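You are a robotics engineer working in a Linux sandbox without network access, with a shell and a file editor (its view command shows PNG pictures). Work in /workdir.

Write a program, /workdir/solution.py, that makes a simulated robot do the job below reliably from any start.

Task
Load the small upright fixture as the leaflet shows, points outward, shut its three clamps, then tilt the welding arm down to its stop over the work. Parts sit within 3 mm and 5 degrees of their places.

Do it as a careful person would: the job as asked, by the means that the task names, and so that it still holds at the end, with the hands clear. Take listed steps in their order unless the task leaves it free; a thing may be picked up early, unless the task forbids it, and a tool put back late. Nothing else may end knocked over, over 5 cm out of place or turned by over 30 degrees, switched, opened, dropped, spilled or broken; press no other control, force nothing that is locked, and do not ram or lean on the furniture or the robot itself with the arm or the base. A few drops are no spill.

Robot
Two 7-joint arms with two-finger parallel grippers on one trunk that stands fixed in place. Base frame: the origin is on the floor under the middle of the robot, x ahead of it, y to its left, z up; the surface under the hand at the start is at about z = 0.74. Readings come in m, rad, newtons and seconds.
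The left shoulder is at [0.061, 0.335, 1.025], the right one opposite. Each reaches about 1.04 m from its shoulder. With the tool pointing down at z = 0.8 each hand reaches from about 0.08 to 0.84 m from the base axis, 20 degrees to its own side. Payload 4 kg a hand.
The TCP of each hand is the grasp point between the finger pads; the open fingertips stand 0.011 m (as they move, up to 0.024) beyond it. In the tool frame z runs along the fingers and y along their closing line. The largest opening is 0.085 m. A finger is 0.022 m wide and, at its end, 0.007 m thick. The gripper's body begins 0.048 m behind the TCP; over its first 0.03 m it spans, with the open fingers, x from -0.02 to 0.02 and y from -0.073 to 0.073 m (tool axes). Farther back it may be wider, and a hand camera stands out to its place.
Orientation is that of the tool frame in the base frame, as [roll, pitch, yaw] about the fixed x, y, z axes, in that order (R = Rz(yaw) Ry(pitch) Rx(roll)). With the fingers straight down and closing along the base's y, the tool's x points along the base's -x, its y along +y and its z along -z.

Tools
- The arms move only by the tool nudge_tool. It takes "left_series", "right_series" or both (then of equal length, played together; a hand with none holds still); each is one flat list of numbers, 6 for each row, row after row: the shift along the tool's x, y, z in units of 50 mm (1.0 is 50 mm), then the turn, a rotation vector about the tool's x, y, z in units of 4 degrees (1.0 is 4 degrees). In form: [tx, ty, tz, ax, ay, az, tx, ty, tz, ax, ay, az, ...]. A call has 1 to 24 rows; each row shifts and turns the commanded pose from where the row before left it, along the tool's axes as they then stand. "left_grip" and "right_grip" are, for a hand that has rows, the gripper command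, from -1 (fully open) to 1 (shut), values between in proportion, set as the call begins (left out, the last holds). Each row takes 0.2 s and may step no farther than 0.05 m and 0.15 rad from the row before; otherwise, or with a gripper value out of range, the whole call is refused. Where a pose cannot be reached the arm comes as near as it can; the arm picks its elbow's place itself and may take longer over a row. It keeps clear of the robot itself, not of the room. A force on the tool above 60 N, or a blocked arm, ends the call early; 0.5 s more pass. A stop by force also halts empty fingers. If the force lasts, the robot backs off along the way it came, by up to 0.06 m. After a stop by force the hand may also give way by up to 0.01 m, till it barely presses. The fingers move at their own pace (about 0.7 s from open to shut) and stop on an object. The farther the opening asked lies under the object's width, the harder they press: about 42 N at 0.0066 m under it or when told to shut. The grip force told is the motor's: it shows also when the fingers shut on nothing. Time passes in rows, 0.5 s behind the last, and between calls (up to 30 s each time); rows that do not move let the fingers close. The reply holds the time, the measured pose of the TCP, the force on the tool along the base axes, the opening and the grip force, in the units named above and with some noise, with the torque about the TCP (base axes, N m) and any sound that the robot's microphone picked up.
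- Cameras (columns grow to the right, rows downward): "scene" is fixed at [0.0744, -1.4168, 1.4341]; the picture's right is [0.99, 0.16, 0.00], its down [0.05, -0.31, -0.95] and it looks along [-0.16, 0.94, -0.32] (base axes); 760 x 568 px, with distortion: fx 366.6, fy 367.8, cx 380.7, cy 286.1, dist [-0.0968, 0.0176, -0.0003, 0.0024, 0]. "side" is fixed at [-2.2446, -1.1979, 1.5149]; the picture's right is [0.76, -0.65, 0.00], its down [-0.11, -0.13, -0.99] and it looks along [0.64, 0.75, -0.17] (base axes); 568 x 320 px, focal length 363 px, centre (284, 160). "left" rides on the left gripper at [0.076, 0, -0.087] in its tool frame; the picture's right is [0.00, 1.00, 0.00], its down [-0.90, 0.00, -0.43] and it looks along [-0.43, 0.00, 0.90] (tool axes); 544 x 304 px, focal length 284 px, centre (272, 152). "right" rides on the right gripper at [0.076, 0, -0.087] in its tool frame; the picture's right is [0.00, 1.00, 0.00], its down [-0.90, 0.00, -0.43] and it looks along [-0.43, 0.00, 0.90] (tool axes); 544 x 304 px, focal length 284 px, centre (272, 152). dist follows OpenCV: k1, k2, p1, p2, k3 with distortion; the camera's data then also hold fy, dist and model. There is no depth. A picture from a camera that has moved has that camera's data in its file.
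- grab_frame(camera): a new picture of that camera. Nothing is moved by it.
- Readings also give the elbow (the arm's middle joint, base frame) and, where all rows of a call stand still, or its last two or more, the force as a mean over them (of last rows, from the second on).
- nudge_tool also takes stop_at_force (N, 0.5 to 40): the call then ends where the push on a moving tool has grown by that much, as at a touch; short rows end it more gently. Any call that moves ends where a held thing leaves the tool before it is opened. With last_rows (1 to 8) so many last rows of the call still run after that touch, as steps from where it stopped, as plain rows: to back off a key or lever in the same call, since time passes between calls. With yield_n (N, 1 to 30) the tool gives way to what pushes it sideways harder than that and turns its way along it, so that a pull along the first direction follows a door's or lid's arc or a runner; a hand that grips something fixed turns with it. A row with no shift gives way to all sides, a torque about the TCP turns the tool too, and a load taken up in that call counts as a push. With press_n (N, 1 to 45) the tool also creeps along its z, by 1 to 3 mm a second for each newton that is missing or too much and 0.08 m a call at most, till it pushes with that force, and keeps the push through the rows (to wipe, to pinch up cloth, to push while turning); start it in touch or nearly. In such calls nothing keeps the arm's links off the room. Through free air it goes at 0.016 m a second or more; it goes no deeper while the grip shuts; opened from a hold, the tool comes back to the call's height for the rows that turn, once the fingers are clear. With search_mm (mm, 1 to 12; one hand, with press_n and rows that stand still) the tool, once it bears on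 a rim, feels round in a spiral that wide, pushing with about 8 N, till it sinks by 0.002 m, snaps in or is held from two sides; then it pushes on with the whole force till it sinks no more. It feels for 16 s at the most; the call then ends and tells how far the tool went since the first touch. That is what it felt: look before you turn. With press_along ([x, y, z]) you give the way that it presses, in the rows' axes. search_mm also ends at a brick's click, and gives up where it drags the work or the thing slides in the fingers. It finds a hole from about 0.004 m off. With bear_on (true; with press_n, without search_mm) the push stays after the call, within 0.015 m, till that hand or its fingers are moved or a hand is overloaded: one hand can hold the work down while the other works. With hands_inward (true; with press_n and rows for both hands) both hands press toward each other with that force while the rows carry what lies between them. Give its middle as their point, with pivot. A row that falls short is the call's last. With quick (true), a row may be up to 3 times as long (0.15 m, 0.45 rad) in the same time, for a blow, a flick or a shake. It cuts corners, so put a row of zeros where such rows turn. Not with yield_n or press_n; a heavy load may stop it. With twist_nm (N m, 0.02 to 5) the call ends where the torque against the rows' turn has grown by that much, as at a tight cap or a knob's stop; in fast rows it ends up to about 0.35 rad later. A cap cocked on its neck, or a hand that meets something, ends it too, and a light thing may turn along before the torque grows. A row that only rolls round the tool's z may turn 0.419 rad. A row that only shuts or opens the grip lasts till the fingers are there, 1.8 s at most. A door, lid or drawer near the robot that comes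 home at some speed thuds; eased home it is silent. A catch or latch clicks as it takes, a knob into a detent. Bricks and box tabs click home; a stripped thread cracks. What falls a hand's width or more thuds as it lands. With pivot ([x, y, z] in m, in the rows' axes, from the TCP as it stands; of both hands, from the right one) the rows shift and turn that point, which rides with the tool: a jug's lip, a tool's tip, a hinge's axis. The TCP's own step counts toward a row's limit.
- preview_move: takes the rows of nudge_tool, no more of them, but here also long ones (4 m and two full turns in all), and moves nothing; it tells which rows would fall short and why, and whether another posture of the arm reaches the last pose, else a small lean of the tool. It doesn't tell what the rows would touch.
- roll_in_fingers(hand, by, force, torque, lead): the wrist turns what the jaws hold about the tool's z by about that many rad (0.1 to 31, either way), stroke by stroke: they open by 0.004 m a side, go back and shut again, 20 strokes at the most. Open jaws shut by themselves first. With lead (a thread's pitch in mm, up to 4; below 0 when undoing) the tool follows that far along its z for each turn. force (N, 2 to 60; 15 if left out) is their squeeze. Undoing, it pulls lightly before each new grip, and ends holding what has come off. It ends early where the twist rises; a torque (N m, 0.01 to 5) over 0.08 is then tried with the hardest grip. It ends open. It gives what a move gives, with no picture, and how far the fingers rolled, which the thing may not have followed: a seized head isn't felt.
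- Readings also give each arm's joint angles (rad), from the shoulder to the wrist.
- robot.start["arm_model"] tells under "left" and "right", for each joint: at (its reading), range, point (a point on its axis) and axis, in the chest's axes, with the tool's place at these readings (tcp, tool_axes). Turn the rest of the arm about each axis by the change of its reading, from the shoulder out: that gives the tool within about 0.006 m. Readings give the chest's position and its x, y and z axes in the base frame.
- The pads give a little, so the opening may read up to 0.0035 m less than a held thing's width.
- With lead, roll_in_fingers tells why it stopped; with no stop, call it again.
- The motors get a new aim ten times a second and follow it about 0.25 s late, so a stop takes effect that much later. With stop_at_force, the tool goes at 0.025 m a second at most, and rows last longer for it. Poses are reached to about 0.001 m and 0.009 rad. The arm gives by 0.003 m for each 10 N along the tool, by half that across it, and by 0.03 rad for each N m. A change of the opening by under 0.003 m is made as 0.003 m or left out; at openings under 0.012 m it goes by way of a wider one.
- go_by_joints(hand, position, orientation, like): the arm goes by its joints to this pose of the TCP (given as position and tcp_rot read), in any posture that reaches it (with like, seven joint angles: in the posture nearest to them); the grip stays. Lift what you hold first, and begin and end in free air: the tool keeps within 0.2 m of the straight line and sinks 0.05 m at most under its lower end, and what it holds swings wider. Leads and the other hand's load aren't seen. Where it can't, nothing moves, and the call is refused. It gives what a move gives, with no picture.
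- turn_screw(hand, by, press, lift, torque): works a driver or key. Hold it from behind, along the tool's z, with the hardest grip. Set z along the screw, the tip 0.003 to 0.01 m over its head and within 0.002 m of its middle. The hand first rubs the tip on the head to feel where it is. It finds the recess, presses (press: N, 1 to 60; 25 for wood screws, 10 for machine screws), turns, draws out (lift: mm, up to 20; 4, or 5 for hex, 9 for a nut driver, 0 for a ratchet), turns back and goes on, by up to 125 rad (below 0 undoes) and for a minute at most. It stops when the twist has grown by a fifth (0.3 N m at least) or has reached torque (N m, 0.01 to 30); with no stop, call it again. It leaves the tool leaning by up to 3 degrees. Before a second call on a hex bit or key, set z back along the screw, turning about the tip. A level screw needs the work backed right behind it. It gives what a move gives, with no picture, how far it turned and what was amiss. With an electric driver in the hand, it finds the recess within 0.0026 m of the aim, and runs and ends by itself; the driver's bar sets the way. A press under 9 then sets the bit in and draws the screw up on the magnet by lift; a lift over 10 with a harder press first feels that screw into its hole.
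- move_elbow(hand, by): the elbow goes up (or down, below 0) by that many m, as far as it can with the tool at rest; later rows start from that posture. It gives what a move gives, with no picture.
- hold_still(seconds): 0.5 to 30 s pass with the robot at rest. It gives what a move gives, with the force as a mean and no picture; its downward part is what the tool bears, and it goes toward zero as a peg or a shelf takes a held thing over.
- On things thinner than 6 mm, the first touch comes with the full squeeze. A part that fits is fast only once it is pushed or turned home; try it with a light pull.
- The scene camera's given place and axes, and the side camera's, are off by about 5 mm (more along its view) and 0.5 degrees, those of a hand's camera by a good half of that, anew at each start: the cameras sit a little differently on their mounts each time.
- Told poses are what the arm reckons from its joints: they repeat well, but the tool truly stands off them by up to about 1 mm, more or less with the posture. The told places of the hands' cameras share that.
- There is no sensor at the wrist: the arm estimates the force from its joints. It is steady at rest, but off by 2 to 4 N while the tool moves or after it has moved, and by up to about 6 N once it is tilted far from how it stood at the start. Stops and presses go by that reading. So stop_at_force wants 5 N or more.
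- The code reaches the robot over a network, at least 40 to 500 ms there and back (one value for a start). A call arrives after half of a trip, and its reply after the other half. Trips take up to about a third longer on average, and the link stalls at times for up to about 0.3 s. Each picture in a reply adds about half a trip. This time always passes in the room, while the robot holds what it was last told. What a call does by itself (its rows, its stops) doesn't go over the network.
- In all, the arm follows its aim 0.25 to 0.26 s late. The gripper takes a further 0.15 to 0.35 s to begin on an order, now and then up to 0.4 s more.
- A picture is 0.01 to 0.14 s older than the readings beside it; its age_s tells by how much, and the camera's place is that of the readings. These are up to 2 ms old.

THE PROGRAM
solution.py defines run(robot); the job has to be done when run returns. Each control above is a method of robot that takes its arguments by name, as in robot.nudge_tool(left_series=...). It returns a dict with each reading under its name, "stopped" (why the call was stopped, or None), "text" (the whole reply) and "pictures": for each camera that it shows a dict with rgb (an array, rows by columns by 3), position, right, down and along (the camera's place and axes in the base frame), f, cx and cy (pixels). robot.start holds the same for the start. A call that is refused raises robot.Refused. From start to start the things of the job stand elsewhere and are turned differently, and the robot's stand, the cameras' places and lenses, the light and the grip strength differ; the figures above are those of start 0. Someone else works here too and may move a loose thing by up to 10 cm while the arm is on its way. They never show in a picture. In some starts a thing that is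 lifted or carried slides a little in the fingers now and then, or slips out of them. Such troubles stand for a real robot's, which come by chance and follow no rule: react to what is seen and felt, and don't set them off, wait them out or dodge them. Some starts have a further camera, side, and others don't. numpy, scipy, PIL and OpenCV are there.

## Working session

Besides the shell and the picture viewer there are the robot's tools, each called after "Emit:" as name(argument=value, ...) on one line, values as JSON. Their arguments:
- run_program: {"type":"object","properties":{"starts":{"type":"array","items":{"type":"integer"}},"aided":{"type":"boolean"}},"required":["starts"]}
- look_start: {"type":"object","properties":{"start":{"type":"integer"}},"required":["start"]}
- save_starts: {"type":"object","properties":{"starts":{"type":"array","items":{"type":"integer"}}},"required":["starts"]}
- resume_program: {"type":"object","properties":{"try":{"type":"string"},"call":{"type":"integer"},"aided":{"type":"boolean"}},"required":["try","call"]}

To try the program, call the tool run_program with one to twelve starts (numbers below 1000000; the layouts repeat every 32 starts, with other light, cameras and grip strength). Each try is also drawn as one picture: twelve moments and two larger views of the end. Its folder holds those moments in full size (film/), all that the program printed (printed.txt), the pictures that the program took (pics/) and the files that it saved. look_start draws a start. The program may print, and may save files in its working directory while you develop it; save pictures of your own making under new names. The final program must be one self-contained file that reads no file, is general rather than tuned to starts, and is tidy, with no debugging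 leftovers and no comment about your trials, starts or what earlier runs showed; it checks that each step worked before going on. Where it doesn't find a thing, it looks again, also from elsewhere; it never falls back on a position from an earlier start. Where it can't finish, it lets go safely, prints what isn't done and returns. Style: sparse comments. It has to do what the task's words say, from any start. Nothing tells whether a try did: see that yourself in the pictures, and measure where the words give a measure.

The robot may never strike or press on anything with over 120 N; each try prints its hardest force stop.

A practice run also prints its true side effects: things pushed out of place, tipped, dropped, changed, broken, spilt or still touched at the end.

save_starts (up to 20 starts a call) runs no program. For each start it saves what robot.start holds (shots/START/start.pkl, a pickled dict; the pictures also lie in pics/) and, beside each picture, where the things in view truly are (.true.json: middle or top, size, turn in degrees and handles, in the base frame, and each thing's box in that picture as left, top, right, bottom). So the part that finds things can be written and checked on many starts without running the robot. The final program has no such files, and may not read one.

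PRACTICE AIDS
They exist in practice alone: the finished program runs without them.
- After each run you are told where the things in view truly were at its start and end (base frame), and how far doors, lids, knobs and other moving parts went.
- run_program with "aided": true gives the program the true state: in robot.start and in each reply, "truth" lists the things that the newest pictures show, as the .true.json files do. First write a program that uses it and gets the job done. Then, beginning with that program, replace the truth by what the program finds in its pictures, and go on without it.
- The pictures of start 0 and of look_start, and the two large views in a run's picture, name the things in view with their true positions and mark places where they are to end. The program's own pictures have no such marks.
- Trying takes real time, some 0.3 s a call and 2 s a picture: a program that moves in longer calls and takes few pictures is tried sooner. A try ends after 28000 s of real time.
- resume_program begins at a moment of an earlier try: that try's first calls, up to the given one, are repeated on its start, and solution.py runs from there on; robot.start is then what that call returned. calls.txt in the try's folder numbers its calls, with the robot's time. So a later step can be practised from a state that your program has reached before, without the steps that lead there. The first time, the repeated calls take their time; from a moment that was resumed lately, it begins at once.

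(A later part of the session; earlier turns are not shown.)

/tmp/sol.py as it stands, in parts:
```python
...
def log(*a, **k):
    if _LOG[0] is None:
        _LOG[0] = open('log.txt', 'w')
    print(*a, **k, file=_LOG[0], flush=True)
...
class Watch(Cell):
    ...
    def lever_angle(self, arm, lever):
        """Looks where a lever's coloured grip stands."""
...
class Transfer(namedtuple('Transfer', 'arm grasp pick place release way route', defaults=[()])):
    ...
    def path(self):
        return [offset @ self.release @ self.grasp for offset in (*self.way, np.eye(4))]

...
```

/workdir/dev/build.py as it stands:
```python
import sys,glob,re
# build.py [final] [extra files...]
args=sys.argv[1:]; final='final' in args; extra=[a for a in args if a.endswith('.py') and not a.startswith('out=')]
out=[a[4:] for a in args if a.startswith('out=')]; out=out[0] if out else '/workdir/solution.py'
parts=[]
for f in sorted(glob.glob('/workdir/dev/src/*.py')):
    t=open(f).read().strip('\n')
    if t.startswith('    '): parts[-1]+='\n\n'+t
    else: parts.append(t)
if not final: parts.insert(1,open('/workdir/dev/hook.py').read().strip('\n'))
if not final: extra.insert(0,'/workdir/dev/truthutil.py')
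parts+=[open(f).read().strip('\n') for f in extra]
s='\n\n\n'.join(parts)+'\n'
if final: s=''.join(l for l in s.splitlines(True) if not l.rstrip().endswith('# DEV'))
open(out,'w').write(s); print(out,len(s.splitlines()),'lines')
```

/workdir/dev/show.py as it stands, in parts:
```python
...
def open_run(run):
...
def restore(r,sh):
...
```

```bash
cd /workdir && export OMP_NUM_THREADS=1 OPENBLAS_NUM_THREADS=1 && python dev/build.py && python -W ignore - <<'EOF'
import sys; sys.path.insert(0,'/workdir/dev')
from show import *
import glob,os
for d in sorted(glob.glob('/workdir/runs/0*'))[-13:-4]:
    if not os.path.exists(d+'/shots.pkl'): continue
    try: r,shots=open_run(d)
    except Exception: continue
    for k,s in enumerate(shots):
        if s['tag'].startswith(('after')):
            j,arm,v=restore(r,s); j.look=lambda *a,**k: v
            lever=[l for l in (*j.clamps,j.welder) if s['tag'].endswith(l.name)][0]
            print(d[-11:],k,end=' ')
            try: j.lever_angle(arm,lever)
            except Setback as e: print(e)
EOF
```

```text
/workdir/solution.py 2096 lines
010_start15 51 lever left clamp 1.0 94.8 {'left f': -0.0, 'middle': 98.0, 'weldin': 0.0, 'right ': 98.0}
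010_start15 53 lever right clamp 1.0 97.1 {'right ': -0.0, 'middle': 98.0, 'weldin': 0.0, 'left f': -0.0}
010_start15 55 lever middle clamp 1.0 101.4 {'middle': -0.0, 'right ': -0.0, 'weldin': 0.0, 'left f': -0.0}
010_start15 57 lever welding arm 1.0 49.2 {'middle': -0.0, 'weldin': 49.8, 'left f': -0.0, 'right ': -0.0}
```

Emit:
run_program(starts=[3,12], aided=true)

```text
start 3: the program ran to its end; ended at 819 s after 399 calls; force stops 0; side effects: none; picture: runs/013_start3/film.png
truly, at the start (base frame, m): spigot foot middle [0.354, -0.252, 0.751], turned 50.0 degrees; pointed upright middle [0.398, 0.162, 0.752], turned -87.0 degrees; spigot foot middle [0.578, -0.215, 0.751], turned -45.0 degrees; pointed upright middle [0.444, 0.241, 0.752], turned -98.0 degrees; short cross tube middle [0.324, -0.004, 0.75], turned 82.0 degrees; right fixture clamp plunger middle [0.436, -0.162, 0.892], slid to 0.0121 (shut -0.001, open 0.014); left fixture clamp plunger middle [0.436, 0.073, 0.892], slid to 0.0121 (shut -0.001, open 0.014); left fixture clamp lever middle [0.395, 0.089, 0.892], turned to 98.0 degrees (shut 0.0, open 98.0); right fixture clamp lever middle [0.395, -0.179, 0.892], turned to 98.0 degrees (shut 0.0, open 98.0); welding arm middle [0.559, -0.037, 0.932], turned to 0.0 degrees (shut 0.0, open 50.0); middle fixture clamp lever middle [0.376, -0.045, 0.862], turned to 98.0 degrees (shut 0.0, open 98.0); middle fixture clamp plunger middle [0.392, -0.045, 0.822], slid to 0.0121 (shut -0.001, open 0.014); leaflet middle [0.794, -0.045, 1.013], turned -90.0 degrees; clamp bridge middle [0.415, 0.338, 0.748], turned -90.0 degrees; star nut middle [0.535, 0.33, 0.751], turned -90.0 degrees; clamp bridge middle [0.415, 0.395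, 0.748], turned -90.0 degrees
truly, at the end (base frame, m): spigot foot middle [0.435, -0.12, 0.781], turned 90.0 degrees; pointed upright middle [0.435, -0.12, 0.868], turned 90.0 degrees; spigot foot middle [0.434, 0.031, 0.781], turned -90.0 degrees; pointed upright middle [0.333, -0.232, 0.832], turned 90.0 degrees; short cross tube middle [0.324, -0.004, 0.75], turned 82.0 degrees
truly, parts that move: right fixture clamp plunger slides from -1 (shut) to 14 (open) mm: 12.1 at the start, 12.1 to 12.1 on the way, 12.1 at the end; left fixture clamp plunger slides from -1 (shut) to 14 (open) mm: 12.1 at the start, 12.1 to 12.1 on the way, 12.1 at the end; left fixture clamp lever turns from 0 (shut) to 98 (open) degrees: 98 at the start, 98 to 98 on the way, 98 at the end; right fixture clamp lever turns from 0 (shut) to 98 (open) degrees: 98 at the start, 98 to 98 on the way, 98 at the end; welding arm turns from 0 (shut) to 50 (open) degrees: 0 at the start, 0 to 0 on the way, 0 at the end; middle fixture clamp lever turns from 0 (shut) to 98 (open) degrees: 98 at the start, 98 to 98 on the way, 98 at the end; middle fixture clamp plunger slides from -1 (shut) to 14 (open) mm: 12.1 at the start, 12.1 to 12.1 on the way, 12.1 at the end
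load the right upright: the right upright does not sit right
load the right upright: the right upright does not sit right
load the right upright: the upright was not between the fingers
solution.py:1666: UserWarning: Gimbal lock detected. Setting third angle to zero since it is not possible to uniquely determine all angles.
  return self.cheapest(part, grasps[some], np.r_[picks, first[None, some]], spots + goals, np.r_[middle, last[:, some]])
load the right upright: the upright is not where it was
load the right upright: stopped in row 15 (left hand): the force on the tool changed by as much as was asked; the commanded pose now lies on the row's line, as far along as the tool got
load the right upright: stopped in row 16 (left hand): the force on the tool changed by as much as was asked; the commanded pose now lies on the row's line, as far along as the tool got
load the right upright: stopped in row 16 (left hand): the force on the tool changed by as much as was asked; the commanded pose now lies on the row's line, as far along as the tool got
load the right upright: stopped in row 16 (left hand): the force on the tool changed by as much as was asked; the commanded pose now lies on the row's line, as far along as the tool got
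load the right upright: stopped in row 16 (left hand): the force on the tool changed by as much as was asked; the commanded pose now lies on the row's line, as far along as the tool got
Not done: load the right upright, load the left upright, load the cross tube, check the parts, shut the left clamp, shut the right clamp, shut the middle clamp, tilt the welding arm.

start 12: the program ran to its end; ended at 828 s after 360 calls; force stops 0; side effects: none; picture: runs/013_start12/film.png
truly, at the start (base frame, m): spigot foot middle [0.336, -0.132, 0.751], turned 35.0 degrees; pointed upright middle [0.511, 0.222, 0.752], turned -104.0 degrees; spigot foot middle [0.473, -0.239, 0.751], turned -12.0 degrees; pointed upright middle [0.422, 0.32, 0.752], turned -83.0 degrees; short cross tube middle [0.342, 0.129, 0.75], turned 81.0 degrees; right fixture clamp plunger middle [0.436, -0.112, 0.892], slid to 0.0121 (shut -0.001, open 0.014); right fixture clamp lever middle [0.395, -0.129, 0.892], turned to 98.0 degrees (shut 0.0, open 98.0); welding arm middle [0.559, 0.013, 0.932], turned to 0.0 degrees (shut 0.0, open 50.0); left fixture clamp lever middle [0.395, 0.139, 0.892], turned to 98.0 degrees (shut 0.0, open 98.0); middle fixture clamp lever middle [0.376, 0.005, 0.862], turned to 98.0 degrees (shut 0.0, open 98.0); left fixture clamp plunger middle [0.436, 0.123, 0.892], slid to 0.0121 (shut -0.001, open 0.014); middle fixture clamp plunger middle [0.392, 0.005, 0.822], slid to 0.0121 (shut -0.001, open 0.014); leaflet middle [0.794, 0.005, 1.013], turned -90.0 degrees; clamp bridge middle [0.415, 0.388, 0.748], turned -90.0 degrees; star nut middle [0.535, 0.38, 0.751], turned -90.0 degrees; clamp bridge middle [0.415, 0.445, 0.748],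 turned -90.0 degrees
truly, at the end (base frame, m): spigot foot middle [0.435, -0.07, 0.781], turned 90.0 degrees; pointed upright middle [0.434, -0.07, 0.869], turned 90.0 degrees; spigot foot middle [0.435, 0.081, 0.781], turned -90.0 degrees; pointed upright middle [0.435, 0.08, 0.869], turned -90.0 degrees; short cross tube middle [0.432, 0.004, 0.82], turned 90.0 degrees
truly, parts that move: right fixture clamp plunger slides from -1 (shut) to 14 (open) mm: 12.1 at the start, 0 to 12.1 on the way, 0 at the end; right fixture clamp lever turns from 0 (shut) to 98 (open) degrees: 98 at the start, -0 to 98 on the way, -0 at the end; welding arm turns from 0 (shut) to 50 (open) degrees: 0 at the start, 0 to 50 on the way, 50 at the end; left fixture clamp lever turns from 0 (shut) to 98 (open) degrees: 98 at the start, -0 to 98 on the way, -0 at the end; middle fixture clamp lever turns from 0 (shut) to 98 (open) degrees: 98 at the start, -0 to 98 on the way, -0 at the end; left fixture clamp plunger slides from -1 (shut) to 14 (open) mm: 12.1 at the start, 0 to 12.1 on the way, 0 at the end; middle fixture clamp plunger slides from -1 (shut) to 14 (open) mm: 12.1 at the start, 0 to 12.1 on the way, 0 at the end
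load the left foot: the foot is not where it was
The fixture is loaded and clamped, the welding arm is down.
```

```bash
cd /workdir && cat > dev/lg.sh <<'EOF'
#!/bin/bash
# lg.sh folder : condensed log
grep -vE "hold_ |^   shot|^register|   cand|grab |go_by|^   #.*nudge|   trial|   route|   swung|   fits|   hemmed|^clutter|^calibrate|^part " $1/log.txt | sed -E 's/ +/ /g; s/\[ /[/g; s/ \]/]/g' | cut -c1-${2:-170}
EOF
dev/lg.sh runs/013_start3 200 | head -75
```

```text
 chain 10 [('left', array([0., -75., 30.]), 5.9)]
PICK right foot left right foot 0 [-89.6 -200.1 31.5] [-0. 45. 139.5] [0. -75.2 29.8] [0. 0. 90.]
locate foot [0.62 0.05 -0.11 0.02 -0.02 -0.1] 0.87 71 [24, 24, 20, 25, 22, 24, 25, 22, 26, -5, -4] [-80.6 -206.9 -0.1] [0. -0. 49.4] ERR [0.4 0. -0.1 -0.6 0.]
locate foot [-0.35 0.52 -0.17 0.03 -0. 0.15] 1.0 57 [28, 28, 24, 20, 9, 9, 9, 3, 3, 11, 1] [-81.3 -206.9 -0.2] [0. -0. 49.6] ERR [-0.3 0.1 -0.2 -0.4 0.]
hold [-0.06 -0. 0.97] [0.08 -0.02 -0.05] ERR [0.8 -0.6 -1.7 -0.4 0.]
PUT right foot left right foot 0 [-89.6 -200.1 31.5] [-0. 45. 139.5] [0. -75.2 29.8] [0. 0. 90.]
hold [-0.12 -0.01 0.17] [-0.17 -0.01 -0.02] ERR [1.3 -0.3 -1.2 -0.1 0.]
hold [0.49 -0.02 -0.81] [-0.27 0.01 0.06] ERR [1.4 0.6 -0.6 -0.1 0.]
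lowered to -0.36
locate foot [-0.96 0.11 -0.08 0.32 -0.06 0.11] 0.99 74 [36, -5, -6, 27, 6, 15, 6, 31, 6, 6, 33] [-0.2 -75.2 29.7] [0.3 -0.1 0.1] ERR [-0.2 -0.3 -0.3 0.1 0.]
slot right foot [-0.19 -0.05 -0.08] 0.3416191956996963
 chain 40 [('right', array([0., 75., 30.]), 14.1)]
PICK left foot right left foot 0 [135.1 -178.6 31.5] [-0. -45. 45.2] [0. 75.2 29.8] [0. 0. 0.]
locate foot [-1.95 0.52 -0.15 0.02 -0.03 -0.29] 0.73 51 [12, 12, 11, 11, 9, 9, 12, 9, 4, 11, 6] [141.3 -171.6 -0.1] [0. -0. 44.9] ERR [-1.7 -1.6 -0.1 -0.1 0.]
locate foot [2. 0.53 -0.35 -0.03 -0.09 0.54] 0.65 65 [5, 4, 8, -3, 10, 5, 3, 8, -7, -15, 1] [142.4 -169.8 -0.5] [-0. -0.1 45.4] ERR [-0.7 0.2 -0.5 0.4 0.]
hold [-0.28 0.1 -0.71] [0.04 -0.2 -0.02] ERR [-0.9 0.7 0.3 0.5 0.]
PUT left foot right left foot 0 [135.1 -178.6 31.5] [-0. -45. 45.2] [0. 75.2 29.8] [0. 0. 0.]
hold [0.18 -0.02 0.15] [-0.07 0.63 0.02] ERR [-1.8 -0.6 0.5 -0.1 1.]
hold [0.19 -0.05 -1.09] [-0.05 -1.16 0.03] ERR [-2.9 -0.9 1. -0.1 1.]
lowered to 5.28
hold [-1.95 -0.05 1.71] [-0.04 -3.41 0.01] ERR [0.9 -0.6 1.8 -0.2 0.]
lowered to 2.9
hold [3.27 -0.02 7.24] [0. 20.02 0.05] ERR [-0. -0.2 -6.7 0. 4.]
lowered to 0.04
locate foot [0.11 -0.63 0.42 -0.29 -0.87 -3.86] 0.83 42 [12, 10, 12, 14, 13, 11, 8, 1, 5, -1, 4] [-0.5 75.3 30.2] [-0.3 -0.9 -3.9] ERR [0.3 -0.6 0.2 -3.9 0.]
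slot left foot [-0.67 0.15 0.42] 3.9710440597081313
 chain 34 [('left', array([-36., 228., 0.]), 8.9), ('right', array([-0., -76., 35.]), 5.6)]
PICK right upright left None 0 [27.2 211.4 28.4] [0. -28. -176.8] [-36. 228. 0.] [0. 0. -90.]
locate upright [-0.03 -0.52 1.27 -0.01 0.07 -0.08] 0.93 66 [28, 28, 28, 28, 28, 28, 28, 28, 28, -11, 28] [-128.3 202.2 12.3] [-107.3 89.9 -104.] ERR [0.5 0.3 0.2 0.2 90.]
locate upright [-0.04 0.08 0.82 -0.03 0.04 0.01] 0.96 60 [27, 27, 27, 27, 26, 8, 27, 9, 10, 25, 10] [-127.5 202.3 12.3] [-129.2 89.9 -125.9] ERR [1.3 0.5 0.2 0.2 90.]
hold [-0.02 -0.08 0.01] [0.1 -0.03 -0.] ERR [1.4 0.2 -0.3 0.2 90.]
PUT right upright left None 0 [27.2 211.4 28.4] [0. -28. -176.8] [-36. 228. 0.] [0. 0. -90.]
hold [0.01 0.02 -0.03] [-0.07 -0.04 0.01] ERR [0.3 -0.1 0.1 0.3 0.]
lowered to 1.16
 chain 10 [('left', array([-0., -76., 35.]), 5.2)]
PICK right upright left right upright 0 [-36.2 221.7 161.6] [0. 0. 90.] [-0.3 -76.5 34.8] [0. 0. 180.]
locate upright [-0.18 -0.43 -0.02 -0.03 -0.05 1.2] 0.87 54 [20, 20, 20, 20, 9, 19, 10, 2, 8, 11, 8] [-36.6 227.9 -0.] [-0. -0. -88.8] ERR [0.4 1. -0.1 1.2 0.]
locate upright [0.18 0.34 -0.04 0.04 -0.04 -1.] 0.85 64 [22, 22, 21, 6, 22, 5, -1, -4, 1, -10, -14] [-36.3 227.7 -0.1] [0. -0.1 -89.8] ERR [0.7 0.8 -0.2 0.2 0.]
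hold [-0.17 -0.07 -0.37] [0.23 -0.12 0.04] ERR [1.5 -0. -0.1 0.4 0.]
PUT right upright left right upright 0 [-36.2 221.7 161.6] [0. 0. 90.] [-0.3 -76.5 34.8] [0. 0. 180.]
hold [0.18 0.07 -0.18] [-0.01 -0.01 0.03] ERR [0.4 -0. -0.1 -0.1 0.]
hold [0.57 -0.01 -0.37] [0.1 -0.46 0.04] ERR [-0.6 -0.3 0.4 -0.1 0.]
lowered to 2.13
locate upright [-0.42 -0.78 0.04 -0.25 0.19 -93.63] 0.84 50 [8, 16, 13, 17, 14, 17, 14, 16, 14, 16, 13] [-0. -76.3 34.8] [-0.3 -0. 86.4] ERR [-0.5 -0.3 -1.3 -3.6 0.]
slot right upright [-0.49 -1.12 0.04] 93.63494759242195
SETBACK the right upright does not sit right
 chain 31 [('left', array([-100., -188., 0.]), 7.3), ('right', array([-0., -76., 35.]), 5.0)]
PICK right upright left None 0 [-16. -75.4 196.] [0.1 -50.3 -3.7] [-100. -188. 0.] [0. 0. 60.]
locate upright [0.15 -1.07 0.01 0.03 -0.02 94.47] 0.98 48 [3, 23, -5, -7, 23, 7, -3, -2, -4, -6, -7] [1. -76.2 34.9] [-0. 0.2 -179.2] ERR [0.6 -0.2 -1.2 0.8 0.]
 chain 10 [('right', array([-0., -76., 35.]), 4.5)]
PICK right upright right right upright 0 [-5.7 -76.3 196.4] [0. -0.2 0.8] [-0.3 -76.5 34.8] [0. 0. 180.]
locate upright [-0.38 0.25 -0. -0.01 0. -0.79] 0.76 44 [9, 11, -1, -3, 10, -5, 9, -1, 1, -11, 1] [1.4 -76.4 34.8] [-0. 0.2 -180.] ERR [1. -0.5 -1.3 0. 0.]
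locate upright [-0.6 -0.23 0.05 0.1 -0.05 -0.06] 0.88 64 [24, 23, 14, -3, 4, 12, 4, 7, -5, 0, -3] [2. -76.2 34.9] [0.1 0.2 180.] ERR [1.7 -0.1 -1.2 -0. 0.]
hold [0.51 0.1 -0.33] [-0.12 -0.93 0.03] ERR [0.4 -1.1 -1.6 -0.4 0.]
PUT right upright right right upright 0 [-5.7 -76.3 196.4] [0. -0.2 0.8] [-0.3 -76.5 34.8] [0. 0. 180.]
hold [-0.02 0.02 0.04] [-0.06 0.26 0.02] ERR [1. -0.6 -1.6 -0.1 1.]
hold [0.28 0.02 -0.15] [0.04 -0.28 0.02] ERR [0.4 -1.3 -1.4 -0.1 1.]
lowered to 0.33
locate upright [0.2 0.25 -0.09 -0.06 -0.12 -93.53] 0.86 51 [10, 14, 15, 13, 14, 12, 16, 13, 18, 14, 8] [1. -76.3 34.7] [0. -0.1 86.5] ERR [1. -0.5 -1.4 -3.5 0.]
slot right upright [1.02 -1.26 -0.09] 93.53102636584596
SETBACK the right upright does not sit right
 chain 10 [('right', array([-0., -76., 35.]), 8.2)]
PICK right upright right right upright 0 [1.4 -70.6 196.3] [-0. 0.1 -93.5] [-0.3 -76.5 34.8] [0. 0. 180.]
locate upright [-0.24 -0.3 0. -0. -0.02 94.96] 0.76 48 [-1, 9, -13, 13, 2, -7, -7, -5, -11, -6, -7] [1.2 -76.5 34.7] [-0.1 -0. -178.6] ERR [1.3 -0.7 -1.4 1.4 0.]
 chain 10 [('right', array([-0., -76., 35.]), 5.8)]
PICK right upright right right upright 0 [-11.2 -77.2 194.3] [0.1 -24. 1.4] [-0.3 -76.5 34.8] [0. 0. 180.]
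locate upright [0.26 -0.65 0.01 0. 0. 0.37] 0.82 42 [14, 8, 13, 5, -3, 2, -2, -2, -7, 0, -2] [1. -75.9 34.7] [-0.1 -0. -178.2] ERR [1. -0.1 -1.4 1.8 0.]
locate upright [-3.55 0.82 0.09 0.21 -0.01 -5.78] 0.7 82 [5, 16, 13, 12, 10, 15, 6, 13, 4, -7, 9] [4.5 -76.6 34.8] [0.1 -0.1 176.] ERR [4.6 -0.5 -1.3 -4. 0.]
SETBACK the upright was not between the fingers
 chain 31 [('left', array([-100., -188., 0.]), 8.1), ('right', array([-0., -76., 35.]), 6.2)]
PICK right upright left None 0 [-176.3 -154.4 28.2] [-0. 15. -89.8] [-100. -188. 0.] [0. 0. 30.]
locate upright [0.64 -0.01 180.01 0.01 179.68 0.] 0.44 40 [-9, -3, -3, -4, -4, -3, -3, -4, -3, -5, -4] [-175.4 -223.3 12.5] [90. -0. 179.9] ERR [-175.3 -56.4 -115.5 2.9 0.]
SETBACK the upright is not where it was
 chain 21 [('left', array([-20., 260., 0.]), 3.9), ('left', array([-0., -76., 35.]), 6.5)]
PICK right upright left None 0 [32.9 283. 28.4] [0. 27.9 -8.] [-20. 260. 0.] [0. 0. -90.]
```

View /workdir/runs/013_start12/film.png

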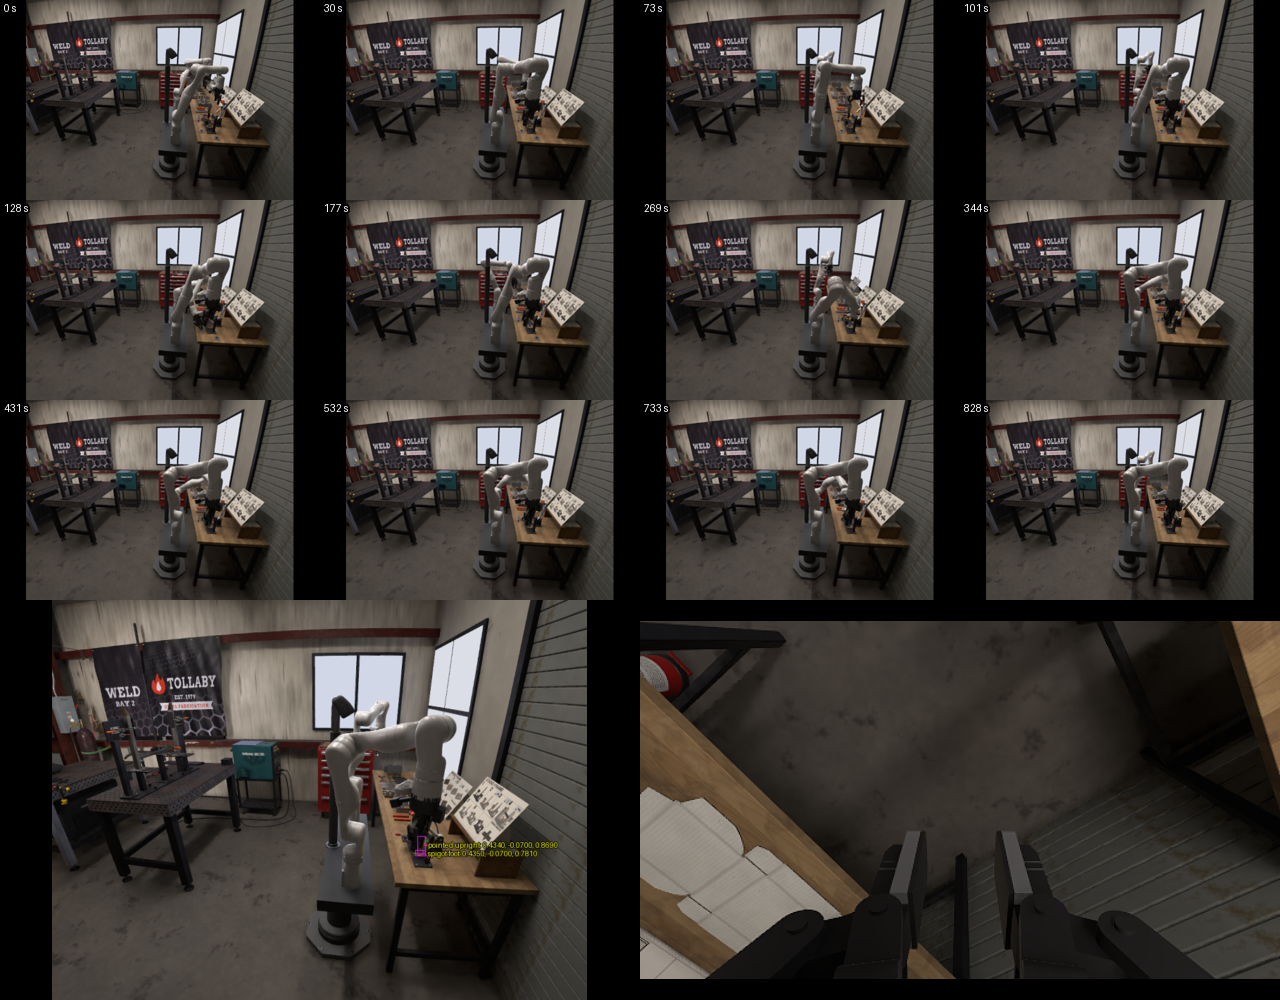

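```bash
cd /workdir && export OMP_NUM_THREADS=1 && grep "^   shot" runs/013_start3/log.txt | tr -s ' ' | tr '\n' ';' | sed 's/ shot//g'; cat dev/zoom.py; python -W ignore dev/show.py runs/013_start3 3 1 11p 13p 14p 15p 16p 26p
```

```text
 0 ; 1 ; 2 ; 3 ; 4 inspect foot; 5 confirm foot; 6 hold foot; 7 hold foot; 8 hold foot; 9 settle foot; 10 inspect foot; 11 confirm foot; 12 hold foot; 13 hold foot; 14 hold foot; 15 hold foot; 16 hold foot; 17 settle foot; 18 inspect upright; 19 confirm upright; 20 hold upright; 21 hold upright; 22 inspect upright; 23 confirm upright; 24 hold upright; 25 hold upright; 26 hold upright; 27 settle upright; 28 inspect upright; 29 inspect upright; 30 confirm upright; 31 hold upright; 32 hold upright; 33 hold upright; 34 settle upright; 35 inspect upright; 36 inspect upright; 37 confirm upright; 38 survey; 39 inspect upright; 40 survey; 41 survey; 42 survey; 43 survey; 44 survey; 45 survey; 46 inspect upright; 47 confirm upright; 48 hold upright; 49 hold upright; 50 inspect upright; 51 confirm upright; 52 hold upright; 53 hold upright; 54 inspect upright; 55 confirm upright; 56 hold upright; 57 hold upright; 58 hold upright; 59 hold upright; 60 hold upright; 61 hold upright; 62 hold upright;# zoom.py scale cols run:shot:x0,x1,y0,y1[:p] ...   crop given in the upside-down picture
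import sys; sys.path.insert(0,'/workdir/dev')
from show import *
sc=int(sys.argv[1]); ims=[]; sol._LOG[0]=open('/dev/null','w')
for a in sys.argv[3:]:
    run,k,c,*p=a.split(':'); r,shots=open_run(glob.glob('/workdir/runs/'+run.replace('s','_start'))[0]); sh=shots[int(k)]; j,arm,v=restore(r,sh); j.register(v)
    if arm.load: arm.load.pose=arm.tool@arm.hold
    items=[] if p else [(q.kind.edges,q.pose,j.blockers(q),(0,255,0)) for q in j.parts]
    x0,x1,y0,y1=[int(t)*sc for t in c.split(',')]
    ims.append(draw(v,items,sc,rgb=sh['pic']['rgb'])[y0:y1,x0:x1])
mont(ims,int(sys.argv[2]))
```

View /tmp/a.png

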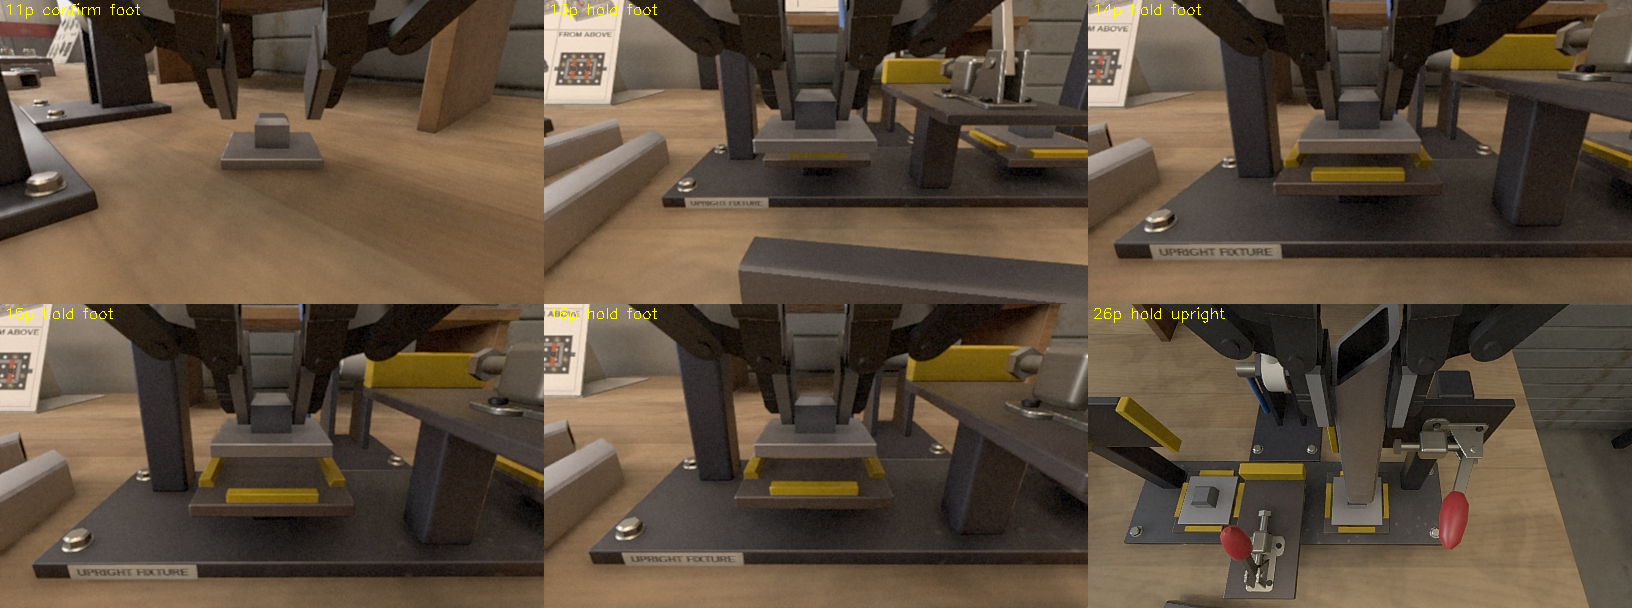

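```bash
cd /workdir; ls; wc -l dev/src/*.py; ls dev; ls runs | tail -20
```

```text
dev
pics
runs
shots
solution.py
start0
   168 dev/src/10_geom.py
   100 dev/src/20_model.py
    93 dev/src/25_parts.py
   202 dev/src/30_arm.py
   236 dev/src/40_see.py
   316 dev/src/50_plan.py
   150 dev/src/60_watch.py
   182 dev/src/65_look.py
   377 dev/src/70_handle.py
   193 dev/src/80_job.py
  2017 total
base0.py
base1.py
build.py
carve.py
fake.py
fakeall.sh
fingfit.py
fit0.py
fix.pkl
fix2.pkl
fixfit.py
hook.py
kin0.py
lay.py
lg.sh
loads.py
mont.py
off.py
partfit.py
shots.py
show.py
src
src_v1
sub.py
t1.py
t2.py
t3.py
t4.py
t5.py
t6.py
t7.py
t8.py
tcal.py
tend.py
thold.py
tloc.py
tpad.py
tpad2.py
tplan.py
tri.py
troute.py
truthutil.py
tsurvey.py
ttube.py
ttube2.py
ttube3.py
zoom.py
003_start0
004_start0
005_start0
006_start0
007_start0
008_start0
009_start17
010_start12
010_start15
010_start3
010_start5
011_start3
012_start1
012_start12
012_start3
012_start8
013_start12
013_start3
```

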